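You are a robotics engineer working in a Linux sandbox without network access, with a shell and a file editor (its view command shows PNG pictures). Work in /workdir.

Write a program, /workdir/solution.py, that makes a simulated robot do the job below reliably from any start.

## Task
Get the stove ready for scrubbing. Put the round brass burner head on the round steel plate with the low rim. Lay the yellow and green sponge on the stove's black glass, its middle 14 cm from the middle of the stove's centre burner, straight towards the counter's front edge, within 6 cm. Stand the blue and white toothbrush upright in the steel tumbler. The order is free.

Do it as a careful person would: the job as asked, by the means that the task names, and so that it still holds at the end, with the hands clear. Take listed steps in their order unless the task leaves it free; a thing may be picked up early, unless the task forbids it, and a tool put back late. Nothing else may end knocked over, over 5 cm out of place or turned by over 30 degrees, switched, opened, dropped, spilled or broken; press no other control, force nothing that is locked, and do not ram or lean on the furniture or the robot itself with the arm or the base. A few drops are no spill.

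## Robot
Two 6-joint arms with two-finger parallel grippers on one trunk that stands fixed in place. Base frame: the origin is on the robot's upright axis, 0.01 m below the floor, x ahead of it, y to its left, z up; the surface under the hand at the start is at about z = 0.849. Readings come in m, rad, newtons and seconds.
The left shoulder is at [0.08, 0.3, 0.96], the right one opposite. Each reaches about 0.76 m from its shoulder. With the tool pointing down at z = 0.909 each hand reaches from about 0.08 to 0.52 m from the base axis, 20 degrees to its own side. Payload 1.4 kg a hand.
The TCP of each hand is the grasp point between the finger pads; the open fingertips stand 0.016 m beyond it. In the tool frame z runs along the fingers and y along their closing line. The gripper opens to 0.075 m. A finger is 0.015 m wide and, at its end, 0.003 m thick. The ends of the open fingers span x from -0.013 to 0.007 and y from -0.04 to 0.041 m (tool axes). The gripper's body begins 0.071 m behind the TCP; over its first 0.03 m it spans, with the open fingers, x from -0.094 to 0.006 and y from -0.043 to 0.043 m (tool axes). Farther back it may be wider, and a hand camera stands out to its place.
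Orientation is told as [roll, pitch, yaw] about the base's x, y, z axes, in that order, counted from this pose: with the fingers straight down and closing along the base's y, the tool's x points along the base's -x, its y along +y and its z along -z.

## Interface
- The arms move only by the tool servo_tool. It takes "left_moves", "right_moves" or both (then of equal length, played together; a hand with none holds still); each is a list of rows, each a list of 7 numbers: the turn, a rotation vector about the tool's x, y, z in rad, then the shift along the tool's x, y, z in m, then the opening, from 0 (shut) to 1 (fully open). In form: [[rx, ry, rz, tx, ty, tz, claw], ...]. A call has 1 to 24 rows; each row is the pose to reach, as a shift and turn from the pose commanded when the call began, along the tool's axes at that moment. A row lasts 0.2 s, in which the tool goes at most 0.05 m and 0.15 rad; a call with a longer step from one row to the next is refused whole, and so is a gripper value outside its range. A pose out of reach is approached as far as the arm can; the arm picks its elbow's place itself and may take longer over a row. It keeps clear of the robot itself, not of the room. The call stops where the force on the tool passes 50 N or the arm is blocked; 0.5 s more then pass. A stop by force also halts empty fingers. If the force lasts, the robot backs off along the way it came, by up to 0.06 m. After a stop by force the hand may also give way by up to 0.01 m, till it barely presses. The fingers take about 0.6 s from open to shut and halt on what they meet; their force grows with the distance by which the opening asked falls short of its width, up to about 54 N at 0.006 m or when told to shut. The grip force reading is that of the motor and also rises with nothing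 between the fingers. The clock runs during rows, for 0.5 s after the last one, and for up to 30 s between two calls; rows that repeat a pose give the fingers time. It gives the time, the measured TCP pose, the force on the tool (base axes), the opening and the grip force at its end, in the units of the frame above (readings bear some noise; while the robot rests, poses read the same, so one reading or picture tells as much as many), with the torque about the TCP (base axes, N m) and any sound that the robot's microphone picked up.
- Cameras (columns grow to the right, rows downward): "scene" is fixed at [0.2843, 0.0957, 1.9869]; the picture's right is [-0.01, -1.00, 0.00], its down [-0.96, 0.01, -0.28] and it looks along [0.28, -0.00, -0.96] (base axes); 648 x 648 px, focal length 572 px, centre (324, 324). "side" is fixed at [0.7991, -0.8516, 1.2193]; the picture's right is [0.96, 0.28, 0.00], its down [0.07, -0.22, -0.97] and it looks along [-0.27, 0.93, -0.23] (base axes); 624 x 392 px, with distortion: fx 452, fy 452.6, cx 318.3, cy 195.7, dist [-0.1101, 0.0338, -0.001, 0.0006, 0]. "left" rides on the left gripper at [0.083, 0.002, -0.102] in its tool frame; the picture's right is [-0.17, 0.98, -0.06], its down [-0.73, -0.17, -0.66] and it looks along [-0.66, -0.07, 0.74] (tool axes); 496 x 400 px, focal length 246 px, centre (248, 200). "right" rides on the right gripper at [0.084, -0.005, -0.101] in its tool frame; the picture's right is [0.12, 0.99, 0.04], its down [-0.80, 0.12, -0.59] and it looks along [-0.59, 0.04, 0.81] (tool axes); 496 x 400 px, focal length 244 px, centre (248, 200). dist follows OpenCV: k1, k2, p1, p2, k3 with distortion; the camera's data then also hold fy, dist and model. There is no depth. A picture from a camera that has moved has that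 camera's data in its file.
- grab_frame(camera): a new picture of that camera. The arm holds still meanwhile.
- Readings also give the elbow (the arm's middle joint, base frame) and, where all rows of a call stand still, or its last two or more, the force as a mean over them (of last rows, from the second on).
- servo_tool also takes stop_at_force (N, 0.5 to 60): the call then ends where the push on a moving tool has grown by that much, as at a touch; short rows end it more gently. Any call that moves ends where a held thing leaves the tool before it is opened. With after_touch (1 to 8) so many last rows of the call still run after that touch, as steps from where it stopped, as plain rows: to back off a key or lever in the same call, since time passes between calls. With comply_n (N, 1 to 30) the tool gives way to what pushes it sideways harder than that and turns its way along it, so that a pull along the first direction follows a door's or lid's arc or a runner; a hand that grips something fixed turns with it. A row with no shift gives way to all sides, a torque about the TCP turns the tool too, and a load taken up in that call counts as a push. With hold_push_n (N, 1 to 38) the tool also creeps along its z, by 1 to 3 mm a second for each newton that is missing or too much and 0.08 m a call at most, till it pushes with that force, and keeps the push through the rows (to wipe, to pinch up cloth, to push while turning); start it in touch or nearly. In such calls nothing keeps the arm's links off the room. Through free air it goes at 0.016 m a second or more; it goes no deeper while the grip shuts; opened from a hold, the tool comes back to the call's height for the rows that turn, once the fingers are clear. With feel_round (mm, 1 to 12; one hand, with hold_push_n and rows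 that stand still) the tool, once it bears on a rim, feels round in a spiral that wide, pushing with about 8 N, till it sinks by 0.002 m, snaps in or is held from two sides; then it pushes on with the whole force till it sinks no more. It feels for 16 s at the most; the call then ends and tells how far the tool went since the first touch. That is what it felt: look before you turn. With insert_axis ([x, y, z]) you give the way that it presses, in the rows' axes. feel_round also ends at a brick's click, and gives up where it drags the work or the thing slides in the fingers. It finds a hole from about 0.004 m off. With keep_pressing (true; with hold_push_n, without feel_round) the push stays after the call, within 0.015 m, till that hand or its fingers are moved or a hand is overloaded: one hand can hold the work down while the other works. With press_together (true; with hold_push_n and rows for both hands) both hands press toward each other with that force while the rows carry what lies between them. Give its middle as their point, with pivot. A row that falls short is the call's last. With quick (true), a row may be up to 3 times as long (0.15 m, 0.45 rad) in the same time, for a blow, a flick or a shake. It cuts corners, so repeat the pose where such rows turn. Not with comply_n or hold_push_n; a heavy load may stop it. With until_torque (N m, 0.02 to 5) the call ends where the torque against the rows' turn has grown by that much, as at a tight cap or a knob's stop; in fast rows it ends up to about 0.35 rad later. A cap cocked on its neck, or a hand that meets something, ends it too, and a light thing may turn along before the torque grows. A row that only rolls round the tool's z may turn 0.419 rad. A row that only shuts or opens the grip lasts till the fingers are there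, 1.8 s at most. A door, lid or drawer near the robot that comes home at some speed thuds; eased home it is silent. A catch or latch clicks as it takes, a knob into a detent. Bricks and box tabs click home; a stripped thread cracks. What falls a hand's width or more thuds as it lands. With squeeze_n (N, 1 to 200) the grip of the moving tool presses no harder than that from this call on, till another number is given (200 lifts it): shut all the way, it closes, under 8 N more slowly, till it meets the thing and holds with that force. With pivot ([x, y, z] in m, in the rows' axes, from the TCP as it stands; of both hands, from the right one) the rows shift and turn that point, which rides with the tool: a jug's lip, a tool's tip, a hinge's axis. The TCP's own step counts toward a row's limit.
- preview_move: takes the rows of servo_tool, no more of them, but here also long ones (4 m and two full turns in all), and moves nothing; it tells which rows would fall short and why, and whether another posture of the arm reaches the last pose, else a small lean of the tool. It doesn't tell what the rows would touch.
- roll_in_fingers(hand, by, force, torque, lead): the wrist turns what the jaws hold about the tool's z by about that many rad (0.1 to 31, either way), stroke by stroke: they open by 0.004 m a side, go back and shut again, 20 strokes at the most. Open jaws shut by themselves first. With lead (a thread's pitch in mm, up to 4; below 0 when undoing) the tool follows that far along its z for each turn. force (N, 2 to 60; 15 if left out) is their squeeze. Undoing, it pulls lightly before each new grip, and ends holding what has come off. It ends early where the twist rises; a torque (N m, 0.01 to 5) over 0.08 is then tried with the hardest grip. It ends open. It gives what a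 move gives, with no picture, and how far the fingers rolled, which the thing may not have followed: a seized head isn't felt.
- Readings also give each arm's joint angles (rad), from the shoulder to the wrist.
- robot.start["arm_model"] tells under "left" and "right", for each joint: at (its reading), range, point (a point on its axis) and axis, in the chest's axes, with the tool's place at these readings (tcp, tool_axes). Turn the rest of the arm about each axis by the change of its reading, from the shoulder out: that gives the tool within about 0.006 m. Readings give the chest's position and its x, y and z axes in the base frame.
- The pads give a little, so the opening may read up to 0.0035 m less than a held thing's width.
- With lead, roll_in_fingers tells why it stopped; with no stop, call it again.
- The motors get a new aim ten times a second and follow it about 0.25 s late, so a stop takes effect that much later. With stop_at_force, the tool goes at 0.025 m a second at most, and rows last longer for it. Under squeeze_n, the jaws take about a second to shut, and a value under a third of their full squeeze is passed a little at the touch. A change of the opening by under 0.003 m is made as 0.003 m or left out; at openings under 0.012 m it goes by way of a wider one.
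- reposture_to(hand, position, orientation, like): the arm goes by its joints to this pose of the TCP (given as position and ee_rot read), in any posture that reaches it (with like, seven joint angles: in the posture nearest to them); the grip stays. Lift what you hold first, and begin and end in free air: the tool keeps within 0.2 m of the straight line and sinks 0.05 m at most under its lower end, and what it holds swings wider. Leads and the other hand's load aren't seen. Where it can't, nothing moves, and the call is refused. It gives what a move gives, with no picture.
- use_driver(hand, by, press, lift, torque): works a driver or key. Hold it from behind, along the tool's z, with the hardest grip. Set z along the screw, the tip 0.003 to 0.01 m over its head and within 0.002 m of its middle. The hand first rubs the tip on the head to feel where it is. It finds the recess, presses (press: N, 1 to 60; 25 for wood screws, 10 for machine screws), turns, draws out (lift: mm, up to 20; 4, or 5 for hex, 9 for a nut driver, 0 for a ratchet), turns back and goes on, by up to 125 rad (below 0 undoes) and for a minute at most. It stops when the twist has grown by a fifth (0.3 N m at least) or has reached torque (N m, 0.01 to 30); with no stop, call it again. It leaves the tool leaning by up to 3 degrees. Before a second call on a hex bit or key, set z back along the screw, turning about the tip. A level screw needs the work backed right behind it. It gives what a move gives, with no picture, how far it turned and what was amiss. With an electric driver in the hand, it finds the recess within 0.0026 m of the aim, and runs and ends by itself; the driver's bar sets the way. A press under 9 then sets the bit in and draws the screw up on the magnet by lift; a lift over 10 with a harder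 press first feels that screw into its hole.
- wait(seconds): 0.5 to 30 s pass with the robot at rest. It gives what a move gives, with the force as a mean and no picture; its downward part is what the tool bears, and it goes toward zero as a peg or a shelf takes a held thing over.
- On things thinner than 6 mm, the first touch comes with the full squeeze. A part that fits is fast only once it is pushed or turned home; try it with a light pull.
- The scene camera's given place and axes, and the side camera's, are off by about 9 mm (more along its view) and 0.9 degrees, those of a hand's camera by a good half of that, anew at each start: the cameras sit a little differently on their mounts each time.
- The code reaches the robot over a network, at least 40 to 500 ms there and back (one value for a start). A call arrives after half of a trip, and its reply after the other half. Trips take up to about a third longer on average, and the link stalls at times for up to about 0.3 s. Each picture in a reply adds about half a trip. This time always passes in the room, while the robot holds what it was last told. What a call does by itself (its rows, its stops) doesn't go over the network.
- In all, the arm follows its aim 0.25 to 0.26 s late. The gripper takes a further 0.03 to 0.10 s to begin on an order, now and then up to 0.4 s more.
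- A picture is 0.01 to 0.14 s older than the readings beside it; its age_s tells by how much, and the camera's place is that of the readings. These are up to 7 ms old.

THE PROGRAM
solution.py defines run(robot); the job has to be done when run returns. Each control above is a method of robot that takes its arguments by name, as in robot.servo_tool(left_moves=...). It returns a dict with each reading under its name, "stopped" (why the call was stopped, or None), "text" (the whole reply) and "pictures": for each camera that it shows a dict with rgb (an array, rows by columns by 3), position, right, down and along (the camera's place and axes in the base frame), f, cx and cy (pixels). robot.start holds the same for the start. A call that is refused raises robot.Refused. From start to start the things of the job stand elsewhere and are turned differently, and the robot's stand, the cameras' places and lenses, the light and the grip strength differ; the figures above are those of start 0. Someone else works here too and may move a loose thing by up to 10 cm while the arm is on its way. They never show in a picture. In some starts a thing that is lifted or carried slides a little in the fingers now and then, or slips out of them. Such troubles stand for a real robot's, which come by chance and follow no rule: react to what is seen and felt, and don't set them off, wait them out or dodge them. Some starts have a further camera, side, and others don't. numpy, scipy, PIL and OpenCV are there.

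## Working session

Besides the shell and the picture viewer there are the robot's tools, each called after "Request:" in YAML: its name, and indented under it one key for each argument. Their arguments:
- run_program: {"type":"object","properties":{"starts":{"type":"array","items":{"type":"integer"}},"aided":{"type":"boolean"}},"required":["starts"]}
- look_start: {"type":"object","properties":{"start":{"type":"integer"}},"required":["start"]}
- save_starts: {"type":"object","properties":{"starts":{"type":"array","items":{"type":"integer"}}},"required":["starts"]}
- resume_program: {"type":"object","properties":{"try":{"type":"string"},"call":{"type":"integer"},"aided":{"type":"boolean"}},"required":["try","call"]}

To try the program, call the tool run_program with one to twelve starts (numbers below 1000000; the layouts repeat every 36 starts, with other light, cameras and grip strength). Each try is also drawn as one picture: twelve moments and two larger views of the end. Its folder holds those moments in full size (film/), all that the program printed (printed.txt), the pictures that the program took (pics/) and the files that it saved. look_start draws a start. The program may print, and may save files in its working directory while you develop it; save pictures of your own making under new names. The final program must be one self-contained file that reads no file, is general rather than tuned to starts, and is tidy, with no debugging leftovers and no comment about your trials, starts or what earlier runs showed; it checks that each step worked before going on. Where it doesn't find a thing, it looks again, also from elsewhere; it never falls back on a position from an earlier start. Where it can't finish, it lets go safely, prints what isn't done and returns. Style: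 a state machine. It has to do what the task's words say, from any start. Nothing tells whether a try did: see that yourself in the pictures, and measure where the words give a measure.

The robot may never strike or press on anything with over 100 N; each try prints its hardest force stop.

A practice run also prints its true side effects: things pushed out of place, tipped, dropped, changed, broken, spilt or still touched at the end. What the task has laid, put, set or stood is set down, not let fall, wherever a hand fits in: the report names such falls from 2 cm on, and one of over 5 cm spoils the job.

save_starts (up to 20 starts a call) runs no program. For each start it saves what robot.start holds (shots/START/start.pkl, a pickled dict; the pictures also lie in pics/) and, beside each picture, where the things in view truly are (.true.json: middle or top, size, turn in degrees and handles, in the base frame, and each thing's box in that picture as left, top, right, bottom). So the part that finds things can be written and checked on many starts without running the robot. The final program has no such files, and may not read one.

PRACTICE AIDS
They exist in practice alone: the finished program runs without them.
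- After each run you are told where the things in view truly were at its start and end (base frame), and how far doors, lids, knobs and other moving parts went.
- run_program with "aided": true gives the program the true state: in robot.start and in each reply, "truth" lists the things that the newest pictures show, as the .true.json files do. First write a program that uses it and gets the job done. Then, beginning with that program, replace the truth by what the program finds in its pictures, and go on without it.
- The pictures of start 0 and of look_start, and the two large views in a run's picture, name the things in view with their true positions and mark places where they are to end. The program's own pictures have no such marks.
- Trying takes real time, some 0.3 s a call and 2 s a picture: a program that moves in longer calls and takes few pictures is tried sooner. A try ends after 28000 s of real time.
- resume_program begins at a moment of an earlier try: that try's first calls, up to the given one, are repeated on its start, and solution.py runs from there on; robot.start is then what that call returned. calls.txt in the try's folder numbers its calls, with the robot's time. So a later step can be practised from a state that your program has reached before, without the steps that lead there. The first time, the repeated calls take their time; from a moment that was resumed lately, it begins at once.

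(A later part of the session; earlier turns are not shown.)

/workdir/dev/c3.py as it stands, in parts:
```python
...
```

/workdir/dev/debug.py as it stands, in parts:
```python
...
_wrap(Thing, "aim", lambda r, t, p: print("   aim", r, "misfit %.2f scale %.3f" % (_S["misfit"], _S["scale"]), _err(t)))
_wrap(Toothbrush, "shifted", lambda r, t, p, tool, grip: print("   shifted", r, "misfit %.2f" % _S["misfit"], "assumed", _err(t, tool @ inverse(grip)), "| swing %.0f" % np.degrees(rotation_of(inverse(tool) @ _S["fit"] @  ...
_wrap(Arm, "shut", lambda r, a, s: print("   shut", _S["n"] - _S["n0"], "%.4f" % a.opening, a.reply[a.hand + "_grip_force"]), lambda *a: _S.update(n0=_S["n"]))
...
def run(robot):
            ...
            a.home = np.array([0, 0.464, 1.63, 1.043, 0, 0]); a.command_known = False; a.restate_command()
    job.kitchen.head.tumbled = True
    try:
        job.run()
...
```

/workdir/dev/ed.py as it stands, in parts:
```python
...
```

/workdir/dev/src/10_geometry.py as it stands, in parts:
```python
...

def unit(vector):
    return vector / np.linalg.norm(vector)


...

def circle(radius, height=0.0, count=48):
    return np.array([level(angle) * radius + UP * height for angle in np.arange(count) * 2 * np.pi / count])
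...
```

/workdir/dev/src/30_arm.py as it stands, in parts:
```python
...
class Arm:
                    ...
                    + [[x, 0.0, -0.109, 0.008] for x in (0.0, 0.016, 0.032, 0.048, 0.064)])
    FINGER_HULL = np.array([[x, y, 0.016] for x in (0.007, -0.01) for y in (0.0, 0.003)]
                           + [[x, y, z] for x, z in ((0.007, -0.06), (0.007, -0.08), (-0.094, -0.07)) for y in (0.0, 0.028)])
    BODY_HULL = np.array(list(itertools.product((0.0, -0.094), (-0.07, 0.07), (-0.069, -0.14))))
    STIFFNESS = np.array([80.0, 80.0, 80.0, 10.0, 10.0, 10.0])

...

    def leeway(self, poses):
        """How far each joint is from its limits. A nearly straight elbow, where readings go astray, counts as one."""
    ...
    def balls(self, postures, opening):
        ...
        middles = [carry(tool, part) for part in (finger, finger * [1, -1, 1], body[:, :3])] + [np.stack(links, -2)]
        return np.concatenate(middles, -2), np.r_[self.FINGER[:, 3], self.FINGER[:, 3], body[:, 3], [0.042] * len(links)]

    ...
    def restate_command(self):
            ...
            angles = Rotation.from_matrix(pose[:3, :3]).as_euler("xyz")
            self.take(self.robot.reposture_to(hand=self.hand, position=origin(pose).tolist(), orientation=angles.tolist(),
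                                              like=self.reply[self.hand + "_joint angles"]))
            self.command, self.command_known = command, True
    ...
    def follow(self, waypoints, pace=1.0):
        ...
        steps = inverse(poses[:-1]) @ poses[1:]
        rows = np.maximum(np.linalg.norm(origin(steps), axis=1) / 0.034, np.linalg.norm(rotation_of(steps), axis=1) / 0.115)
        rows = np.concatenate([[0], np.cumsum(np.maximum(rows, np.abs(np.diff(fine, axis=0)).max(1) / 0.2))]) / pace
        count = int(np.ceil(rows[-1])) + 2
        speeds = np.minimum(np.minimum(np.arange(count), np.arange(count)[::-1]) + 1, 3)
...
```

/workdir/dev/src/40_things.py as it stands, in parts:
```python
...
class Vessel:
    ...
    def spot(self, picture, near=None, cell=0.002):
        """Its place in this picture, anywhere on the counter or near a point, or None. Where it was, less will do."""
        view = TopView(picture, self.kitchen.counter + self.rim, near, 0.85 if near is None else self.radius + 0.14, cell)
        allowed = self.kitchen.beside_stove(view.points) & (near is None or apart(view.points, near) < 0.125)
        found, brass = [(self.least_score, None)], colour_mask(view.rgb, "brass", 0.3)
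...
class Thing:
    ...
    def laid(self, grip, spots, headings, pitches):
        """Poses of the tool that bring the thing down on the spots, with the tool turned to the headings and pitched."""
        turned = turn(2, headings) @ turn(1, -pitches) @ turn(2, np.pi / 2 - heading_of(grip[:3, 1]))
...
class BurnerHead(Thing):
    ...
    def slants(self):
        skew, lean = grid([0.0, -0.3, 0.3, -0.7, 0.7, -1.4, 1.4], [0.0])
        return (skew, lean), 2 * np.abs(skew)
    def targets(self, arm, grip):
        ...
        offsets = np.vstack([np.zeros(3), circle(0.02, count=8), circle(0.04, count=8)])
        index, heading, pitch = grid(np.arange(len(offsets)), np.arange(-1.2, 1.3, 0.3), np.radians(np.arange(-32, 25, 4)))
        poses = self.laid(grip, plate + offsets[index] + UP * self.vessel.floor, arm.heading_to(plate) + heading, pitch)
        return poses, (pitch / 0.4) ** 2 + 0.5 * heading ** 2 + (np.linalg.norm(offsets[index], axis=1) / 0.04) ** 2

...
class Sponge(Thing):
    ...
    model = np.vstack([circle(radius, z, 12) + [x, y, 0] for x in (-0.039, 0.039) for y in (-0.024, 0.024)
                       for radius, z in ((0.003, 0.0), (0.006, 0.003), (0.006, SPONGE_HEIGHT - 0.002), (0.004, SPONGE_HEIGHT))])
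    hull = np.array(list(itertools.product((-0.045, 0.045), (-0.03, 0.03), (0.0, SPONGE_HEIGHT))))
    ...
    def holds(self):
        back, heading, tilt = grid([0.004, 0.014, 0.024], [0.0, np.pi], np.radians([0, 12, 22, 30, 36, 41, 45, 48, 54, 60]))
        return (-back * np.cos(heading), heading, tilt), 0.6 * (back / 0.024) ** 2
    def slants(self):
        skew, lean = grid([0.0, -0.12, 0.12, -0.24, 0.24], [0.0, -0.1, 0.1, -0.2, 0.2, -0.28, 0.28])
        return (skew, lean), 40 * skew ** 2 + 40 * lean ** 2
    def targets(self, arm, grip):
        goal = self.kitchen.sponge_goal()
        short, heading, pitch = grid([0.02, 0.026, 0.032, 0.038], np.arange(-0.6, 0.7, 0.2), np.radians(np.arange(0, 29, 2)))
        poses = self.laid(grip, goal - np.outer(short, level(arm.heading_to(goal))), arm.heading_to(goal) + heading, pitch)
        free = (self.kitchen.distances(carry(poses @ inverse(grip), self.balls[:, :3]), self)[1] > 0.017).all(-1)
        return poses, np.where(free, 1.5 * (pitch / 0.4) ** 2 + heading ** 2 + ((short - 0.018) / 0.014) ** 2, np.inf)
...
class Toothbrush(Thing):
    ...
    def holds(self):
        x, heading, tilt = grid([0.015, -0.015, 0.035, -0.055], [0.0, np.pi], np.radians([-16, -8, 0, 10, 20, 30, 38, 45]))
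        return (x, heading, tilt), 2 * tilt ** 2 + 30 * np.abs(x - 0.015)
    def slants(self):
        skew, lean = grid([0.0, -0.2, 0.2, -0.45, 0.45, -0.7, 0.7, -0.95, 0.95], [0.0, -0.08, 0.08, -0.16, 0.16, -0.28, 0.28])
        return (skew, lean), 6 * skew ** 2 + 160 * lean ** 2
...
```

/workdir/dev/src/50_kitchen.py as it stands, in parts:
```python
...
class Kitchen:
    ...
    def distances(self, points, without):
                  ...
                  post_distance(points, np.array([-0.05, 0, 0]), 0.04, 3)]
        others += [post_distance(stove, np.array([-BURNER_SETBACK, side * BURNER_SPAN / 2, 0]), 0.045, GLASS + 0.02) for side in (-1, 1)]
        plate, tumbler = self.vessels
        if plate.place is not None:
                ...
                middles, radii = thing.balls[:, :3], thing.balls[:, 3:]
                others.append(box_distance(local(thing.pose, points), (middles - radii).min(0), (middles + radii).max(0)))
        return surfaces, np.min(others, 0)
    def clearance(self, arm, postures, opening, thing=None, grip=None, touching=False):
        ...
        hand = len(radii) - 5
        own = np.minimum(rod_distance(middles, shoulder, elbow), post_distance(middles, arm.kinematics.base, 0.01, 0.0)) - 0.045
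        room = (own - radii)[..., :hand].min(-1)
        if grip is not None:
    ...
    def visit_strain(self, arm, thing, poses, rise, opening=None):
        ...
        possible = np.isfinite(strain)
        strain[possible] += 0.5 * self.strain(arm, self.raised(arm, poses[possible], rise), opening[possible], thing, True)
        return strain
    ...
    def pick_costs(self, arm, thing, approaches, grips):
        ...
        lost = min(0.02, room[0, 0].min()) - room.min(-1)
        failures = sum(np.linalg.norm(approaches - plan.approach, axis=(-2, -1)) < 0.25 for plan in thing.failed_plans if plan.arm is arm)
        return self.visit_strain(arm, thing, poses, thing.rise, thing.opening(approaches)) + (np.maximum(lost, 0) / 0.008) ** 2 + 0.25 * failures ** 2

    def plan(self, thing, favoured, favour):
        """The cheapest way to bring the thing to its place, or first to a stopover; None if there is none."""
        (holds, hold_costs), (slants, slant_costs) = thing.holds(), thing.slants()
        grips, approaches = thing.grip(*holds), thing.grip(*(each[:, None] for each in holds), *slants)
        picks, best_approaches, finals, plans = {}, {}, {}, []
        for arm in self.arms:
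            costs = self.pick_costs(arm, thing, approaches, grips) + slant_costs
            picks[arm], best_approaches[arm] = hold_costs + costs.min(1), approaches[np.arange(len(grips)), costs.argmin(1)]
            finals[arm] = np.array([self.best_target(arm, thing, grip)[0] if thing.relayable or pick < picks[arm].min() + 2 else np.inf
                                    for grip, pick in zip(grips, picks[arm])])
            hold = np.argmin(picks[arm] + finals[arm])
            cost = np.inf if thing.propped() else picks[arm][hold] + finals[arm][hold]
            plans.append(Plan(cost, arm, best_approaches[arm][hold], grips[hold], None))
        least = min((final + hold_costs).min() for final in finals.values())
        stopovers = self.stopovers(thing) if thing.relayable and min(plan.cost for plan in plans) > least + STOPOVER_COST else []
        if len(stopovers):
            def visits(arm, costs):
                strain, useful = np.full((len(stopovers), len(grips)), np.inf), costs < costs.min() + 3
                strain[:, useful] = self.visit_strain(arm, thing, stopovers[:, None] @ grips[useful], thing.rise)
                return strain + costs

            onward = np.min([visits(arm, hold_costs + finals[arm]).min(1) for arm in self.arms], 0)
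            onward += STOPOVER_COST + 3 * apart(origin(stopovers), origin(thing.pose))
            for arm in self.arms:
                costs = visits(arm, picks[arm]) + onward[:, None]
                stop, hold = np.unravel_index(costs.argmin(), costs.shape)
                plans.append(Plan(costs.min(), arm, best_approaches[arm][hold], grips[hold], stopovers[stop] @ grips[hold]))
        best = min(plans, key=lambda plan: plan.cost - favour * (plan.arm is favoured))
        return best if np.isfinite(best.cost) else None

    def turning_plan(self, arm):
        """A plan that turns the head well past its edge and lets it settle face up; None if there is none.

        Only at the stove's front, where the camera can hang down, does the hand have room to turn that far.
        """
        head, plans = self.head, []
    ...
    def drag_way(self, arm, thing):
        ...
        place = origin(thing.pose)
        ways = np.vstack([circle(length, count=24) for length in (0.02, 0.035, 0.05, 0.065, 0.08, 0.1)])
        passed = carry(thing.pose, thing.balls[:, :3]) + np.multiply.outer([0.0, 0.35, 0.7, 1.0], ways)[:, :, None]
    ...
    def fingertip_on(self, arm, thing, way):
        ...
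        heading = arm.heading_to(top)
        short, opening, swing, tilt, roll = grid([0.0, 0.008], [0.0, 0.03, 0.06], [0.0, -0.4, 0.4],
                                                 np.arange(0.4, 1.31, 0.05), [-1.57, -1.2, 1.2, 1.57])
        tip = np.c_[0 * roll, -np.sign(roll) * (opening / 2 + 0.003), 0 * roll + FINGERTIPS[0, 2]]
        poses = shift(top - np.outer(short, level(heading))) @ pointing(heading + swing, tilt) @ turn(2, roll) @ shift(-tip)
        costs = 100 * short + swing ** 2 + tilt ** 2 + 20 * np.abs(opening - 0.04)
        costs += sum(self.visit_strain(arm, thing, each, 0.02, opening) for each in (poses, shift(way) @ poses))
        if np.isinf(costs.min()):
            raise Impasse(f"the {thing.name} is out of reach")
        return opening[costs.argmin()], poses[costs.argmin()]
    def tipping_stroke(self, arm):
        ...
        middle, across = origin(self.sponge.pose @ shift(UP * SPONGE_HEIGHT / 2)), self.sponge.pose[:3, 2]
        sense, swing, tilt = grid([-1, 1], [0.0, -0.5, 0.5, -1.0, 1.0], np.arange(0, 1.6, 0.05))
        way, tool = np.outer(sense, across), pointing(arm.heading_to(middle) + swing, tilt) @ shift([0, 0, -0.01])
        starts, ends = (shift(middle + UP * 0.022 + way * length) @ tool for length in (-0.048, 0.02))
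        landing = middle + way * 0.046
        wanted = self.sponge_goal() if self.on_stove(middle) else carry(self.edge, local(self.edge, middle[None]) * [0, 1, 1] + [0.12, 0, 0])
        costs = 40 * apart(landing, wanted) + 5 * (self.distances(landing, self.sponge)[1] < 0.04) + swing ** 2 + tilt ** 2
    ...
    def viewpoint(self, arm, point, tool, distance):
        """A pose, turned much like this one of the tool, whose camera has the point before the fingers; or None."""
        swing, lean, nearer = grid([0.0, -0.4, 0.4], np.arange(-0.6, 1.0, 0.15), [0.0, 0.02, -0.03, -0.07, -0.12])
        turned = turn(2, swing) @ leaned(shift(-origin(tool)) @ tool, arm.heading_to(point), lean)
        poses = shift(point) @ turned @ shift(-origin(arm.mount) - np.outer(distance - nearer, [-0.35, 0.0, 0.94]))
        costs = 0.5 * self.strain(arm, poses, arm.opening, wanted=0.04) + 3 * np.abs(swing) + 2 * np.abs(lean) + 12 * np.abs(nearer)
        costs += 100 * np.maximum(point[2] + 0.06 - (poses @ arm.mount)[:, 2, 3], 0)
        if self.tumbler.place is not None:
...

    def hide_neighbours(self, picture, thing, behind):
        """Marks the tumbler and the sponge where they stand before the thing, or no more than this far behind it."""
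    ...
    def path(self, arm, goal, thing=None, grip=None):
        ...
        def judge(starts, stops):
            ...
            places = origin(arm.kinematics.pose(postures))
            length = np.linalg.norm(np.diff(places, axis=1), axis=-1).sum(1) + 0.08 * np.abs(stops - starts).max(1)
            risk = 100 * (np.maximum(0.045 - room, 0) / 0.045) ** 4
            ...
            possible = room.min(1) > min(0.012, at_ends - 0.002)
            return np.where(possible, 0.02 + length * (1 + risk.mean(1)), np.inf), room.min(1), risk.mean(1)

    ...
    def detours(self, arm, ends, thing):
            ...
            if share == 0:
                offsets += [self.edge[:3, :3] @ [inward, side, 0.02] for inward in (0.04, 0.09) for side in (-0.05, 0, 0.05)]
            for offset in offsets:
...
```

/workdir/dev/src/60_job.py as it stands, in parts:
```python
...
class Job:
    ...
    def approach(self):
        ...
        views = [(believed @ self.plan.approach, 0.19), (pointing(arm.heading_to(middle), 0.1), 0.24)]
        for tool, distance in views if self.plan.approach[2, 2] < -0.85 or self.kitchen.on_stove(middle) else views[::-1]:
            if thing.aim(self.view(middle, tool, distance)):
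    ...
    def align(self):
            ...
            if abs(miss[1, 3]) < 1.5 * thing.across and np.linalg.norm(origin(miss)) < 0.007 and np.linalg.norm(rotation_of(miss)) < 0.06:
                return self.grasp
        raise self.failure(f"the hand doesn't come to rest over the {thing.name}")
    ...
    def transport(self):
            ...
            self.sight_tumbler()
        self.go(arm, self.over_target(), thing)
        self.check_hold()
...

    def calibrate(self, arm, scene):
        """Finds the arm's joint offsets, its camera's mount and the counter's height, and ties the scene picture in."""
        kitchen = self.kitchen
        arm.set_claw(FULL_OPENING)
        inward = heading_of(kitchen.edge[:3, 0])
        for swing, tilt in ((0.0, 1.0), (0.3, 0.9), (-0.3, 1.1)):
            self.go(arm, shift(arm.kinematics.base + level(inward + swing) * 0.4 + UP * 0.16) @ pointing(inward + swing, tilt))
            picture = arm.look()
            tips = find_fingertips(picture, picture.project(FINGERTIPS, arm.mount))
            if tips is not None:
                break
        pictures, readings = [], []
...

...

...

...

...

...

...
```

```bash
cd /workdir/dev && cat > e.py <<'E'
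from ed import *
sub(K,"grid([0.0, 0.008], [0.0, 0.03, 0.06], [0.0, -0.4, 0.4],\n                                                 np.arange(0.4, 1.31, 0.05)","grid([0.0, 0.008, 0.015], [0.0, 0.03, 0.06], [0.0, -0.25, 0.25, -0.5, 0.5],\n                                                 np.arange(0.4, 1.41, 0.05)")
sub(K,"costs = 100 * short + swing ** 2","costs = (short / 0.008) ** 3 + swing ** 2")
sub(J,"> self.plan.cost + 1","> self.plan.cost + self.tolerance()")
sub(D,'''"| swing %.0f" % np.degrees(rotation_of(inverse(tool) @ _S["fit"] @ grip)[1]), "slide", origin(inverse(tool) @ _S["fit"] @ grip) * 1000))''','''_S["fit"] is not None and ("| swing %.0f" % np.degrees(rotation_of(inverse(tool) @ _S["fit"] @ grip)[1]), "slide", origin(inverse(tool) @ _S["fit"] @ grip) * 1000)))''')
E
python3 e.py; python3 c3.py; awk 'length>120{print FILENAME":"FNR": "length}' src/*.py | sed 's/src\///' | tr '\n' ' '; W=120 ./tr.sh 030_start110 110 320 | grep -v "^RECOV\|^SURVE\|^SET" | sed 's/settle [0-9]* miss [^;]*;//g; s/misfit//g; s/scale [0-9.]*//g; s/z: [^;]*//' | cut -c1-170
```

```text
[-0.145 -0.09   0.1  ] [0.06 0.3  0.96] [0.831 0.214 0.943]
-0.02 [-0.035  0.035  0.   ] 0.03 [0.803 0.215 0.988] [-6.791 64.973 43.03  -2.017 13.758 93.852] 74.48451336700701
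-0.01 [-0.046  0.046  0.   ] 0.03 [0.811 0.209 0.988] [ -6.708  68.19   39.516  -4.661 -14.008 -93.164] 77.34930234266112
0 [-0.057  0.057  0.   ] 0.03 [0.813 0.21  0.988] [ -6.622  69.19   37.539  -3.684 -14.008 -93.164] 77.34930234266112
0.01 [-0.063  0.017  0.   ] 0.06 [0.819 0.216 1.002] [-6.456 70.319 34.781 -5.005 14.154 92.447] 80.21409131831524
0.02 the burner head is out of reach
0.03 the burner head is out of reach
30_arm.py:32: 125 30_arm.py:83: 121 30_arm.py:118: 122 30_arm.py:138: 124 40_things.py:16: 122 40_things.py:149: 121 40_things.py:204: 123 40_things.py:229: 128 40_things.py:265: 124 40_things.py:274: 125 40_things.py:275: 123 40_things.py:359: 123 40_things.py:363: 126 50_kitchen.py:69: 137 50_kitchen.py:82: 122 50_kitchen.py:93: 128 50_kitchen.py:126: 123 50_kitchen.py:149: 138 50_kitchen.py:150: 150 50_kitchen.py:159: 124 50_kitchen.py:160: 135 50_kitchen.py:166: 129 50_kitchen.py:178: 124 50_kitchen.py:206: 122 50_kitchen.py:225: 124 50_kitchen.py:239: 141 50_kitchen.py:240: 123 50_kitchen.py:241: 145 50_kitchen.py:251: 132 50_kitchen.py:311: 125 60_job.py:171: 122 60_job.py:175: 132 60_job.py:191: 122 60_job.py:194: 138 60_job.py:383: 127 60_job.py:401: 141 60_job.py:413: 156 60_job.py:420: 163 60_job.py:421: 140 60_job.py:422: 136 60_job.py:426: 129 60_job.py:438: 123 60_job.py:470: 170 
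ALIGN 113:  aim True  0.39  err [-3.8 11.7 -0.8] yaw 2;
GRASP 116: touch 2.1 miss [2.7 1.3 1. ] ; shut 1 0.0149 6.0;
TRANS 126: target [-53.9 602.1 853.1] tilt 45 q [128. 21. 114. 49. 45. 94.] room 0.020; !call 127 servo_tool stopped in row 7 (left hand): the held thing left the tool; t
CHOOS 132: plan toothbrush (cost 9.13, left, tilt 45, x -0.064, q, ([27, 55, 61, 26, -25, -27.]), skew 0 lean 0, stop, array([-53.;
APPRO 132: sight True [-11.2 -5.3] [0.84, 0.26]; aim True  0.46  err [-1.1 8. -3.1] yaw 2 tilt 11/0;
ALIGN 138:  aim True  1.04  err [12.1 26.3 -6.5] yaw 1 tilt 11/0;
CHOOS 141: plan toothbrush (cost 11.08, left, tilt 45, x -0.064, q, ([31, 58, 57, 22, -14, -14.]), skew -11 lean 0, stop, array([-;
APPRO 141: aim True  0.43  err [3. 11.2 -8.3] yaw 1 tilt 11/0;
CHOOS 145: plan toothbrush (cost 9.75, left, tilt 38, x -0.063, q, ([32, 59, 52, 31, -8, -17.]), skew -11 lean -5, stop, array([-5;
APPRO 145: aim True  0.55  err [4.3 16.7 -10.7] yaw 1 tilt 11/0;
ALIGN 149:  aim True  0.99  err [13.8 26.2 -8.8] yaw 2 tilt 11/0;
CHOOS 152: plan toothbrush (cost 11.56, left, tilt 45, x -0.064, q, ([31, 59, 55, 22, -15, -15.]), skew -11 lean 0, stop, array([-;
APPRO 152: aim True  0.39  err [6. 12.8 -11.2] yaw 1 tilt 11/0;
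ALIGN 156:  aim True  1.24  err [26.5 37.1 -9.8] yaw 1 tilt 11/0;
CHOOS 159: plan toothbrush (cost 13.62, left, tilt 45, x -0.064, q, ([33, 63, 49, 24, -9, -16.]), skew -11 lean -5, stop, array([-;
APPRO 159: aim True  0.33  err [5.2 12.8 -10.3] yaw 1 tilt 11/0;
ALIGN 163:  aim True  1.09  err [29. 39.9 -8.4] yaw 1 tilt 11/0;
CHOOS 167: plan toothbrush (cost 16.23, left, tilt 45, x -0.064, q, ([34, 63, 49, 23, -6, -18.]), skew -11 lean -9, stop, array([-;
APPRO 167: aim True  0.41  err [3.9 11.4 -9.4] yaw 1 tilt 11/0;
ALIGN 171:  aim True  0.85  err [23.7 31.5 -9.8] yaw 2 tilt 11/0;  aim True  1.12  err [14.9 28. -8. ] yaw 3 tilt 11/0;  aim True  0.99  err [19.4 31.4 -7.7] yaw 2 tilt 1
GRASP 179: touch 8.7 miss [9. 2.3 4. ] ; shut 1 0.0142 6.3;
TRANS 189: target [-53.9 602.1 853.1] tilt 45 q [128. 21. 114. 49. 45. 94.] room 0.020;
CHOOS 204: plan toothbrush (cost 0.64, left, tilt -0, x 0.035, q, ([98, 28, 98, 54, -0, 57.]), skew 0 lean 0, stop, None);
APPRO 204: sight True [-11.2 -6.5] [0.87, 0.27]; aim True  0.29  err [-0.9 -7.6 4.6] yaw 1;
ALIGN 210:  aim True  0.24  err [1.4 -6. 4.3] yaw -0;
GRASP 213: touch 1.4 miss [-0.3 -0.7 1.9] ; shut 7 0.0079 5.9;
TRANS 229: target [465.5 616.9 972.2] tilt 84 q [33. 15. 130. -49. -20. -2.] room 0.034; !call 230 servo_tool stopped in row 9 (left hand): the held thing left the tool; 
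CHOOS 235: plan toothbrush (cost 3.61, left, tilt 20, x 0.011, q, ([99, 27, 99, 43, 16, 53.]), skew 0 lean 0, stop, array([-15.4, ;
APPRO 235: sight True [-11.2 -6.5] [0.87, 0.29]; aim True  0.40  err [1.9 -3. 1.5] yaw 1;
ALIGN 241:  aim True  0.30  err [3.2 -3.5 2.4] yaw 2;
GRASP 244: touch 3.0 miss [1.4 -0.8 3.2] ; shut 1 0.0094 10.9;
TRANS 253: target [-15.4 677.9 854.7] tilt 20 q [101. 30. 93. 54. -20. -83.] room 0.031;
CHOOS 269: plan toothbrush (cost 0.64, left, tilt -0, x 0.035, q, ([112, 36, 86, 59, -0, -68.]), skew 0 lean 0, stop, None);
APPRO 269: sight True [-11.2 -6.5] [0.87, 0.28]; aim True  0.26  err [-5.5 -7.2 4.8] yaw 0;
ALIGN 275:  aim True  0.23  err [-6.3 -7.4 4.5] yaw -0;
GRASP 278: touch 2.3 miss [-0.3 -0.1 2.6] ; shut 1 0.0077 9.8;
TRANS 288: target [465.5 616.9 972. ] tilt 84 q [33. 16. 130. -49. -20. -2.] room 0.034; shifted False  0.69 assumed err [-3.4 -8. 6.3] yaw 178 tilt 93/83 | swing -3 slid
LET_G 313:The burner head is on the plate.;The sponge is on the glass before the centre burner.;The toothbrush is upright in the tumbler.;RESULT head 5 z3 t0 | sponge 17 
```

```bash
cd /workdir/dev && cat > e.py <<'E'
from ed import *
between(A,'    FINGER_HULL =','    BODY_HULL','''    FINGER_HULL = np.array([[x, y, 0.016] for x in (0.007, -0.01) for y in (0.0, 0.003)]
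                           + [[x, y, z] for x, z in ((0.007, -0.06), (0.007, -0.08), (-0.094, -0.07))
                              for y in (0.0, 0.028)])
''')
sub(A,'''        return np.concatenate(middles, -2), np.r_[self.FINGER[:, 3], self.FINGER[:, 3], body[:, 3], [0.042] * len(links)]''',
'''        radii = np.r_[self.FINGER[:, 3], self.FINGER[:, 3], body[:, 3], [0.042] * len(links)]
        return np.concatenate(middles, -2), radii''')
sub(A,'''position=origin(pose).tolist(), orientation=angles.tolist(),
                                              like=''','''position=origin(pose).tolist(),
                                              orientation=angles.tolist(), like=''')
sub(A,'''like=self.reply[self.hand + "_joint angles"]))''','like=joints))')
sub(A,'''            self.take(self.robot.reposture_to(''','''            joints = self.reply[self.hand + "_joint angles"]
            self.take(self.robot.reposture_to(''')
between(A,'        rows = np.maximum(np.linalg.norm(origin(steps)','        count = int(','''        rows = np.max([length(origin(steps)) / 0.034, length(rotation_of(steps)) / 0.115,
                       np.abs(np.diff(fine, axis=0)).max(1) / 0.2], 0)
        rows = np.r_[0, np.cumsum(rows)] / pace
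''')
sub(G,'''def unit(vector):
    return vector / np.linalg.norm(vector)
''','''def length(vector):
    return np.linalg.norm(vector, axis=-1)


def unit(vector):
    return vector / length(vector)
''')
# names that would shadow length()
sub(K,"length = np.linalg.norm(np.diff(places, axis=1), axis=-1).sum(1)","way = length(np.diff(places, axis=1)).sum(1)")
sub(K,"0.02 + length * (1","0.02 + way * (1")
sub(K,"circle(length, count=24) for length in","circle(radius, count=24) for radius in")
sub(K,"way * length) @ tool for length in","way * offset) @ tool for offset in")
import re
def simplify(s):
    out='';i=0
    while (j:=s.find('np.linalg.norm(',i))>=0:
        k=j+15;d=1
        while d: d+={'(':1,')':-1}.get(s[k],0); k+=1
        arg=s[j+15:k-1]
        if arg=='vector, axis=-1' or 'axis=(' in arg: out+=s[i:k]
        else: out+=s[i:j]+'length('+re.sub(r', axis=-?1$','',arg)+')'
        i=k
    return out+s[i:]
for f in (G,P,A,T,K,J):
    s=simplify(open(f).read()); open(f,'w').write(s)

sub(T,'''        view = TopView(picture, self.kitchen.counter + self.rim, near, 0.85 if near is None else self.radius + 0.14, cell)
''','''        reach = 0.85 if near is None else self.radius + 0.14
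        view = TopView(picture, self.kitchen.counter + self.rim, near, reach, cell)
''')
sub(T,"Poses of the tool that bring the thing down on the spots, with the tool turned to the headings and pitched.","Poses of the tool, turned to the headings and pitched, that bring the thing down on the spots.")
sub(T,'''        index, heading, pitch = grid(np.arange(len(offsets)), np.arange(-1.2, 1.3, 0.3), np.radians(np.arange(-32, 25, 4)))''','''        index, heading, pitch = grid(range(len(offsets)), np.arange(-1.2, 1.3, 0.3), np.radians(range(-32, 25, 4)))''')
sub(T,'''(0.006, SPONGE_HEIGHT - 0.002), (0.004, SPONGE_HEIGHT))])''','''(0.006, 0.03), (0.004, SPONGE_HEIGHT))])''')
sub(T,'''        back, heading, tilt = grid([0.004, 0.014, 0.024], [0.0, np.pi], np.radians([0, 12, 22, 30, 36, 41, 45, 48, 54, 60]))''','''        tilts = np.radians([0, 12, 22, 30, 36, 41, 45, 48, 54, 60])
        back, heading, tilt = grid([0.004, 0.014, 0.024], [0.0, np.pi], tilts)''')
between(T,'        short, heading, pitch = grid([0.02, 0.026','        free = (self.kitchen','''        outward = arm.heading_to(goal)
        short, heading, pitch = grid(np.arange(0.02, 0.04, 0.006), np.arange(-3, 4) * 0.2, np.radians(range(0, 29, 2)))
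        poses = self.laid(grip, goal - np.outer(short, level(outward)), outward + heading, pitch)
''')
sub(T,'''        x, heading, tilt = grid([0.015, -0.015, 0.035, -0.055], [0.0, np.pi], np.radians([-16, -8, 0, 10, 20, 30, 38, 45]))''','''        tilts = np.radians([-16, -8, 0, 10, 20, 30, 38, 45])
        x, heading, tilt = grid([0.015, -0.015, 0.035, -0.055], [0.0, np.pi], tilts)''')
sub(G,'def circle(','''def either_way(*values):
    """Zero, then each of the values with both signs."""
    return np.r_[0.0, np.outer(values, [-1, 1]).ravel()]


def circle(''')
sub(T,"grid([0.0, -0.2, 0.2, -0.45, 0.45, -0.7, 0.7, -0.95, 0.95], [0.0, -0.08, 0.08, -0.16, 0.16, -0.28, 0.28])","grid(either_way(0.2, 0.45, 0.7, 0.95), either_way(0.08, 0.16, 0.28))")
sub(T,"grid([0.0, -0.12, 0.12, -0.24, 0.24], [0.0, -0.1, 0.1, -0.2, 0.2, -0.28, 0.28])","grid(either_way(0.12, 0.24), either_way(0.1, 0.2, 0.28))")
sub(T,"grid([0.0, -0.3, 0.3, -0.7, 0.7, -1.4, 1.4], [0.0])","grid(either_way(0.3, 0.7, 1.4), [0.0])")

between(K,'        others += [post_distance(stove','        plate, tumbler = self.vessels','''        for burner in np.array([[-BURNER_SETBACK, side * BURNER_SPAN / 2, 0] for side in (-1, 1)]):
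            others.append(post_distance(stove, burner, 0.045, GLASS + 0.02))
''')
sub(K,'''                others.append(box_distance(local(thing.pose, points), (middles - radii).min(0), (middles + radii).max(0)))''','''                low, high = (middles - radii).min(0), (middles + radii).max(0)
                others.append(box_distance(local(thing.pose, points), low, high))''')
sub(K,''', 0.01, 0.0)) - 0.045
        room = (own - radii)''',''', 0.01, 0.0))
        room = (own - 0.045 - radii)''')
sub(K,'''        strain[possible] += 0.5 * self.strain(arm, self.raised(arm, poses[possible], rise), opening[possible], thing, True)''','''        above = self.raised(arm, poses[possible], rise)
        strain[possible] += 0.5 * self.strain(arm, above, opening[possible], thing, True)''')
between(K,'        failures = sum(','    def turning_plan(','''        failures = sum(np.linalg.norm(approaches - plan.approach, axis=(-2, -1)) < 0.25
                       for plan in thing.failed_plans if plan.arm is arm)
        strain = self.visit_strain(arm, thing, poses, thing.rise, thing.opening(approaches))
        return strain + (np.maximum(lost, 0) / 0.008) ** 2 + 0.25 * failures ** 2

    def plan(self, thing, favoured, favour):
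        """The cheapest way to bring the thing to its place, or first to a stopover; None if there is none."""
        (holds, hold_costs), (slants, slant_costs) = thing.holds(), thing.slants()
        grips, slanted = thing.grip(*holds), thing.grip(*(each[:, None] for each in holds), *slants)
        picks, approaches, finals, plans = {}, {}, {}, []
        for arm in self.arms:
            costs = self.pick_costs(arm, thing, slanted, grips) + slant_costs
            picks[arm], approaches[arm] = hold_costs + costs.min(1), slanted[np.arange(len(grips)), costs.argmin(1)]
            finals[arm] = np.full(len(grips), np.inf)
            for hold in np.flatnonzero(thing.relayable | (picks[arm] < picks[arm].min() + 2)):
                finals[arm][hold] = self.best_target(arm, thing, grips[hold])[0]
            hold = np.argmin(picks[arm] + finals[arm])
            cost = np.inf if thing.propped() else picks[arm][hold] + finals[arm][hold]
            plans.append(Plan(cost, arm, approaches[arm][hold], grips[hold], None))
        least = min((final + hold_costs).min() for final in finals.values()) + STOPOVER_COST
        stopovers = self.stopovers(thing) if thing.relayable and min(plan.cost for plan in plans) > least else []

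        def visits(arm, costs):
            strain, useful = np.full((len(stopovers), len(grips)), np.inf), costs < costs.min() + 3
            strain[:, useful] = self.visit_strain(arm, thing, stopovers[:, None] @ grips[useful], thing.rise)
            return strain + costs

        if len(stopovers):
            onward = np.min([visits(arm, hold_costs + finals[arm]).min(1) for arm in self.arms], 0)
            onward += STOPOVER_COST + 3 * apart(origin(stopovers), origin(thing.pose))
            for arm in self.arms:
                costs = visits(arm, picks[arm]) + onward[:, None]
                stop, hold = np.unravel_index(costs.argmin(), costs.shape)
                plans.append(Plan(costs.min(), arm, approaches[arm][hold], grips[hold], stopovers[stop] @ grips[hold]))
        best = min(plans, key=lambda plan: plan.cost - favour * (plan.arm is favoured))
        return best if np.isfinite(best.cost) else None

''')
between(K,'        short, opening, swing, tilt, roll = grid(','        costs = (short / 0.008)','''        short, opening, swing, tilt, roll = grid([0.0, 0.008, 0.015], [0.0, 0.03, 0.06], either_way(0.25, 0.5),
                                                 np.arange(0.4, 1.41, 0.05), [-1.57, -1.2, 1.2, 1.57])
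        tip = np.c_[0 * roll, -np.sign(roll) * (opening / 2 + 0.003), 0 * roll + FINGERTIPS[0, 2]]
        tool = pointing(heading + swing, tilt) @ turn(2, roll) @ shift(-tip)
        poses = shift(top - np.outer(short, level(heading))) @ tool
''')
sub(K,"[0.0, -0.5, 0.5, -1.0, 1.0]","either_way(0.5, 1.0)")
between(K,'        wanted = self.sponge_goal() if','        if np.isinf(costs.min()):\n            raise Impasse("the sponge','''        open_counter = carry(self.edge, local(self.edge, middle[None]) * [0, 1, 1] + [0.12, 0, 0])
        costs = 40 * apart(landing, self.sponge_goal() if self.on_stove(middle) else open_counter)
        costs += 5 * (self.distances(landing, self.sponge)[1] < 0.04) + swing ** 2 + tilt ** 2
        costs += self.strain(arm, self.raised(arm, starts, 0.04), 0.0) + self.strain(arm, starts, 0.0)
        costs += self.strain(arm, ends, 0.0, self.sponge)
''')
sub(K,"grid([0.0, -0.4, 0.4], np.arange(-0.6","grid(either_way(0.4), np.arange(-0.6")
sub(K,"wanted=0.04) + 3 * np.abs(swing)","wanted=0.04)\n        costs += 3 * np.abs(swing)")
sub(K,"offsets += [self.edge[:3, :3] @ [inward, side, 0.02] for inward in (0.04, 0.09) for side in (-0.05, 0, 0.05)]","offsets += [self.edge[:3, :3] @ [x, y, 0.02] for x in (0.04, 0.09) for y in either_way(0.05)]")

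sub(J,'''        for tool, distance in views if self.plan.approach[2, 2] < -0.85 or self.kitchen.on_stove(middle) else views[::-1]:''','''        if self.plan.approach[2, 2] > -0.85 and not self.kitchen.on_stove(middle):
            views.reverse()
        for tool, distance in views:''')
between(J,'            if length(origin(believed) - origin(self.hover()))','                return self.grasp','''            if length(origin(believed) - origin(self.hover())) > 0.018 * self.tolerance() or self.plan_outdated():
                return self.choose
            miss = inverse(arm.pose) @ self.hover()
            if abs(miss[1, 3]) < 1.5 * thing.across and length(origin(miss)) < 0.007 and length(rotation_of(miss)) < 0.06:
'''.replace('''            if abs(miss[1, 3]) < 1.5 * thing.across and length''','''            centred = abs(miss[1, 3]) < 1.5 * thing.across
            if centred and length'''))
between(J,'    def calibrate(self, arm, scene):','    # Moving','''    def calibrate(self, arm, scene):
        """Shows the hand's camera its fingertips before the wall, then the counter from several sides."""
        kitchen = self.kitchen
        arm.set_claw(FULL_OPENING)
        for heading, tilt in zip(heading_of(kitchen.edge[:3, 0]) + either_way(-0.3), (1.0, 0.9, 1.1)):
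            self.go(arm, shift(arm.kinematics.base + level(heading) * 0.4 + UP * 0.16) @ pointing(heading, tilt))
            picture = arm.look()
            tips = find_fingertips(picture, picture.project(FINGERTIPS, arm.mount))
            if tips is not None:
                break
        pictures, readings = [], []
        for pose in kitchen.calibration_poses(arm):
            self.go(arm, pose)
            pictures.append(arm.look())
            readings.append(arm.reading)
        matches = speckle_matches(pictures, kitchen.counter, kitchen.bare)
        if tips is None or len(matches) < 5:
            raise Setback(f"the {arm.hand} camera shows too little to be calibrated")
        arm.calibrate(pictures, np.array(readings), matches, tips)
        arm.tie_in(scene, speckle_ties(scene, pictures, arm.counter, kitchen.bare))

''')
sub(A,'    def leeway(self, poses):','''    def calibrate(self, pictures, readings, matches, tips):
        """Finds the joints' offsets, the camera's mount and the counter's height that explain the pictures."""
        lens = pictures[0]

        def misfits(p):
            mount = self.told_mount @ motion(p[6:9], p[9:12])
            cameras = self.kinematics_with(p[:6]).pose(readings + p[:6]) @ mount
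            rows = [(lens.project(lens.on_plane(a, COUNTER_HEIGHT + p[12], cameras[i]), cameras[j]) - b) / 4
                    for i, j, a, b in matches]
            rows += [(lens.project(FINGERTIPS, mount) - tips) / 1.7] * len(matches)
            return np.concatenate([row.ravel() for row in rows])

        fit = robust_fit(misfits, [0.01] * 3 + [0.04] * 3 + [0.007] * 3 + [0.004, 0.004, 0.008, 0.02])
        self.offsets, self.mount, self.calibrated = fit[:6], self.told_mount @ motion(fit[6:9], fit[9:12]), True
        self.kinematics, self.counter = self.kinematics_with(self.offsets), COUNTER_HEIGHT + fit[12]
        for picture, reading in zip(pictures, readings):
            picture.pose = self.kinematics.pose(reading + self.offsets) @ self.mount

    def tie_in(self, scene, ties):
        """Corrects the scene camera's pose, so that it shows things where this arm finds them."""
        def misfits(p):
            return (scene.project(points, scene.pose @ motion(p[:3], p[3:])) - pixels).ravel() / 4

        if ties:
            points, pixels = map(np.array, zip(*ties))
            fit = robust_fit(misfits, [0.012] * 3 + [0.008, 0.008, 0.015])
            self.scene_fix = motion(fit[:3], fit[3:])
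            scene.pose = scene.pose @ self.scene_fix

    def leeway(self, poses):''')
sub(K,'    def hide_neighbours(','''    def calibration_poses(self, arm):
        """Shifted, rolled and tilted views of the widest bare part of the counter in easy reach."""
        places = [[0.05, 0, 0.19], [0, 0.05, 0.16], [0, 0.02, 0.14], [0, 0, 0.11], [0, -0.02, 0.14], [0, -0.05, 0.16],
                  [-0.04, 0, 0.17]]
        views = shift(places) @ pointing([0, 0, -0.7, 0, 0.7, 0, 0], [0.5, 0.2, 0.1, 0.05, 0.1, 0.2, 0.15])
        field = np.stack(grid(np.linspace(-0.05, 0.15, 9), np.linspace(-0.15, 0.15, 9), [0.0]), -1)
        found = []
        for reach, swing in itertools.product((0.34, 0.38, 0.42, 0.45), np.arange(-0.9, 1.0, 0.15)):
            heading = heading_of(self.edge[:3, 0]) + swing
            spot = standing([*(arm.kinematics.base + level(heading) * reach)[:2], self.counter], heading)
            poses = spot @ views[np.isfinite(self.strain(arm, spot @ views, FULL_OPENING, wanted=0.06))]
            score = self.bare(carry(spot, field)).mean() - 0.3 * apart(origin(spot), origin(self.stove))
            found.append((score + 0.15 * len(poses), poses))
        return max(found, key=lambda each: each[0])[1]

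    def hide_neighbours(''')
between(J,'        pose = self.thing.facing(self.arm) @ self.plan.approach\n        return self.kitchen.visit','    def tolerance(','''        arm, thing, approach = self.arm, self.thing, self.plan.approach[None]
        poses, openings = thing.facing(arm) @ approach, thing.opening(approach)
        return self.kitchen.visit_strain(arm, thing, poses, thing.rise, openings)[0] > self.plan.cost + self.tolerance()

''')
sub(D,"    job.kitchen.head.tumbled = True\n","")
E
cp -r src src.bak30; python3 e.py; ./build.sh dev; awk 'length>120{print FILENAME":"FNR": "$0}' src/*.py; grep -n "length\b" src/*.py | grep -v "length(" | cut -c1-150; grep -n "length(" src/*.py | sed 's/.*py:\([0-9]*\): */\1 /' | grep -o "length([^ ]*" | sort | uniq -c | awk '{printf "%s ",$2}'
```

```text
src/60_job.py:408:         arm.follow(self.kitchen.path(arm, pose, thing if grip is None else self.thing, grip), 1.0 if grip is None else 0.7)
src/10_geometry.py:148:        def link(length, angle):
src/10_geometry.py:149:            return length * (plane[..., :3, 0] * np.sin(angle)[..., None] + UP * np.cos(angle)[..., None])
src/20_pictures.py:112:    """The direction in which the picture brightens, of a length near 1 on every clear edge."""
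src/20_pictures.py:188:    """Yields, for each patch of the mask, its misfit to this length and width and its pose along its length."""
length((a length(jacobian, length(miss) length(np.diff(places, length(np.maximum(outside, length(offset) length(offsets[index]) length(origin(believed) length(origin(change)) length(origin(miss)) length(origin(pose) length(origin(steps)) length(parameters length(points length(rotation_of(change)) length(rotation_of(miss)) length(rotation_of(steps)) length(slope) length(vector) length(vector): length(ways) 
```

Request:
run_program:
  starts: [109,113]
  aided: true

```text
start 109: the program ran to its end; ended at 74 s after 36 calls; force stops 0; side effects: none; picture: runs/031_start109/film.png
truly, at the start (base frame, m): small burner head middle [0.786, 0.294, 0.961], turned -85.0 degrees; steel plate middle [0.588, 0.078, 0.862], turned 165.0 degrees; sponge middle [0.573, 0.321, 0.865]; gas stove middle [0.94, 0.309, 0.906], turned -85.0 degrees; old toothbrush middle [0.566, -0.264, 0.857], turned 118.0 degrees; steel tumbler middle [0.665, -0.211, 0.895], turned 19.0 degrees; large burner knob middle [0.717, 0.352, 0.909], turned to 0.0 degrees (shut 0.0, open 170.0); small burner knob middle [0.723, 0.286, 0.909], turned to 0.0 degrees (shut 0.0, open 170.0); medium burner knob middle [0.729, 0.22, 0.909], turned to 0.0 degrees (shut 0.0, open 170.0); top stove unit pan drawer middle [0.717, 0.138, 0.729], slid to 0.0 (shut 0.0, open 0.475)
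truly, at the end (base frame, m): small burner head middle [0.786, 0.294, 0.961], turned -85.0 degrees; steel plate middle [0.588, 0.078, 0.862], turned 165.0 degrees; sponge middle [0.573, 0.321, 0.865]; gas stove middle [0.94, 0.309, 0.906], turned -85.0 degrees; old toothbrush middle [0.566, -0.264, 0.857], turned 118.0 degrees; steel tumbler middle [0.665, -0.211, 0.895], turned 19.0 degrees; small burner knob middle [0.723, 0.286, 0.909], turned to 0.0 degrees (shut 0.0, open 170.0); medium burner knob middle [0.729, 0.22, 0.909], turned to 0.0 degrees (shut 0.0, open 170.0); large burner knob middle [0.717, 0.352, 0.909], turned to 0.0 degrees (shut 0.0, open 170.0); small burner drip tray middle [0.974, 0.312, 0.947], turned -85.0 degrees; pink rag middle [0.992, 0.186, 0.962], its own corners [[0.943, 0.146, 0.975], [0.989, 0.142, 0.969], [1.059, 0.225, 0.965], [0.998, 0.217, 0.983]], 24% lying open; medium burner drip tray middle [0.883, 0.059, 0.947], turned -85.0 degrees; large burner drip tray middle [0.838, 0.542, 0.947], turned -85.0 degrees; top stove unit pan drawer middle [0.717, 0.138, 0.729], slid to 0.0 (shut 0.0, open 0.475)
truly, parts that move: large burner knob turns from 0 (shut) to 170 (open) degrees: 0 at the start, 0 to 0 on the way, 0 at the end; small burner knob turns from 0 (shut) to 170 (open) degrees: 0 at the start, 0 to 0 on the way, 0 at the end; medium burner knob turns from 0 (shut) to 170 (open) degrees: 0 at the start, 0 to 0 on the way, 0 at the end; top stove unit pan drawer slides from 0 (shut) to 475 (open) mm: 0 at the start, 0 to 0 on the way, 0 at the end
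Traceback (most recent call last):
RESULT head 293 z99 t0 | sponge 263 b401 z16 | brush 112 z8 t0 tumbler t0 | tries 2

start 113: the program ran to its end; ended at 79 s after 42 calls; force stops 0; side effects: none; picture: runs/031_start113/film.png
truly, at the start (base frame, m): small burner head middle [0.691, 0.376, 0.961], turned -95.0 degrees; steel plate middle [0.444, 0.114, 0.862], turned 175.0 degrees; sponge middle [0.456, 0.437, 0.865]; gas stove middle [0.846, 0.364, 0.906], turned -95.0 degrees; old toothbrush middle [0.343, -0.197, 0.857], turned 59.0 degrees; steel tumbler middle [0.483, -0.149, 0.895], turned -77.0 degrees; medium burner knob middle [0.623, 0.313, 0.909], turned to 0.0 degrees (shut 0.0, open 170.0); top stove unit pan drawer middle [0.569, 0.25, 0.729], slid to 0.0 (shut 0.0, open 0.475); small burner knob middle [0.628, 0.379, 0.909], turned to 0.0 degrees (shut 0.0, open 170.0); pan support middle [0.587, -0.479, 0.875], turned -104.0 degrees; large burner knob middle [0.633, 0.444, 0.909], turned to 0.0 degrees (shut 0.0, open 170.0); lighter button middle [0.55, -0.64, 0.86], slid to -0.0 (shut 0.0, open 0.016); medium burner drip tray middle [0.746, 0.127, 0.947], turned -95.0 degrees; gas lighter middle [0.543, -0.734, 0.86], turned -95.0 degrees; middle stove unit pan drawer middle [0.563, 0.25, 0.494], slid to 0.0 (shut 0.0, open 0.475); pan support middle [0.808, -0.165, 0.875], turned -87.0 degrees
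truly, at the end (base frame, m): small burner head middle [0.691, 0.376, 0.961], turned -95.0 degrees; steel plate middle [0.444, 0.114, 0.862], turned 175.0 degrees; sponge middle [0.456, 0.437, 0.865]; gas stove middle [0.846, 0.364, 0.906], turned -95.0 degrees; old toothbrush middle [0.343, -0.197, 0.857], turned 59.0 degrees; steel tumbler middle [0.483, -0.149, 0.895], turned -77.0 degrees; small burner knob middle [0.628, 0.379, 0.909], turned to 0.0 degrees (shut 0.0, open 170.0); medium burner knob middle [0.623, 0.313, 0.909], turned to 0.0 degrees (shut 0.0, open 170.0); large burner knob middle [0.633, 0.444, 0.909], turned to 0.0 degrees (shut 0.0, open 170.0); small burner drip tray middle [0.88, 0.361, 0.947], turned -95.0 degrees; pink rag middle [0.876, 0.234, 0.962], its own corners [[0.821, 0.204, 0.974], [0.865, 0.191, 0.969], [0.949, 0.26, 0.965], [0.885, 0.266, 0.982]], 24% lying open; medium burner drip tray middle [0.746, 0.127, 0.947], turned -95.0 degrees; large burner drip tray middle [0.785, 0.611, 0.947], turned -95.0 degrees; top stove unit pan drawer middle [0.569, 0.25, 0.729], slid to 0.0 (shut 0.0, open 0.475)
truly, parts that move: medium burner knob turns from 0 (shut) to 170 (open) degrees: 0 at the start, 0 to 0 on the way, 0 at the end; top stove unit pan drawer slides from 0 (shut) to 475 (open) mm: 0 at the start, 0 to 0 on the way, 0 at the end; small burner knob turns from 0 (shut) to 170 (open) degrees: 0 at the start, 0 to 0 on the way, 0 at the end; large burner knob turns from 0 (shut) to 170 (open) degrees: 0 at the start, 0 to 0 on the way, 0 at the end; lighter button slides from 0 (shut) to 16 (open) mm: -0 at the start, -0 to -0 on the way, -0 at the end; middle stove unit pan drawer slides from 0 (shut) to 475 (open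) mm: 0 at the start, 0 to 0 on the way, 0 at the end
Traceback (most recent call last):
RESULT head 360 z99 t0 | sponge 291 b431 z16 | brush 148 z8 t0 tumbler t0 | tries 3
```

```bash
cd /workdir/dev && grep -A30 Traceback ../runs/031_start109/trace.txt | grep Error; cat > e.py <<'E'
from ed import *
sub(A,"length(jacobian, axis=0)","length(jacobian.T)")
sub(G,'''        def link(length, angle):
            return length * (''','''        def link(size, angle):
            return size * (''')
between(J,'        grip = self.grip if arm is self.arm else None','    def slide(','''        if arm is self.arm and self.grip is not None:
            arm.follow(self.kitchen.path(arm, pose, self.thing, self.grip), 0.7)
        else:
            arm.follow(self.kitchen.path(arm, pose, thing))

''')
sub(J,"self.go(arm, self.over_target(), thing)","self.go(arm, self.over_target())")
E
python3 e.py; ./build.sh dev
```

```text
TypeError: length() got an unexpected keyword argument 'axis'
```

Request:
resume_program:
  try: "030_start109"
  call: 39
  aided: true

```text
start 109: the program ran to its end; ended at 414 s after 189 calls; force stops 0; side effects: none; picture: runs/032_start109/film.png
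truly, at the start (base frame, m): small burner head middle [0.786, 0.294, 0.961], turned -85.0 degrees; steel plate middle [0.588, 0.078, 0.862], turned 165.0 degrees; sponge middle [0.573, 0.321, 0.865]; gas stove middle [0.94, 0.309, 0.906], turned -85.0 degrees; old toothbrush middle [0.566, -0.264, 0.857], turned 118.0 degrees; steel tumbler middle [0.665, -0.211, 0.895], turned 19.0 degrees; large burner knob middle [0.717, 0.352, 0.909], turned to 0.0 degrees (shut 0.0, open 170.0); small burner knob middle [0.723, 0.286, 0.909], turned to 0.0 degrees (shut 0.0, open 170.0); medium burner knob middle [0.729, 0.22, 0.909], turned to 0.0 degrees (shut 0.0, open 170.0); top stove unit pan drawer middle [0.717, 0.138, 0.729], slid to 0.0 (shut 0.0, open 0.475)
truly, at the end (base frame, m): small burner head middle [0.556, 0.075, 0.865], turned -108.0 degrees; steel plate middle [0.588, 0.078, 0.862], turned 165.0 degrees; sponge middle [0.814, 0.308, 0.965]; gas stove middle [0.94, 0.309, 0.906], turned -85.0 degrees; old toothbrush middle [0.687, -0.206, 0.948], turned 17.0 degrees; steel tumbler middle [0.665, -0.211, 0.895], turned 19.0 degrees
truly, parts that move: large burner knob turns from 0 (shut) to 170 (open) degrees: 0 at the start, 0 to 0 on the way, 0 at the end; small burner knob turns from 0 (shut) to 170 (open) degrees: 0 at the start, 0 to 0 on the way, 0 at the end; medium burner knob turns from 0 (shut) to 170 (open) degrees: 0 at the start, 0 to 0 on the way, 0 at the end; top stove unit pan drawer slides from 0 (shut) to 475 (open) mm: 0 at the start, 0 to 0 on the way, 0 at the end; middle stove unit pan drawer slides from 0 (shut) to 475 (open) mm: 0 at the start, 0 to 0 on the way, 0 at the end
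   ~moved small burner head [0.836, 0.21, 0.961] [0.776, 0.219, 0.961] call 46
RESULT head 32 z3 t0 | sponge 22 b160 z116 | brush 23 z99 t84 tumbler t0 | tries 3 1 2
```

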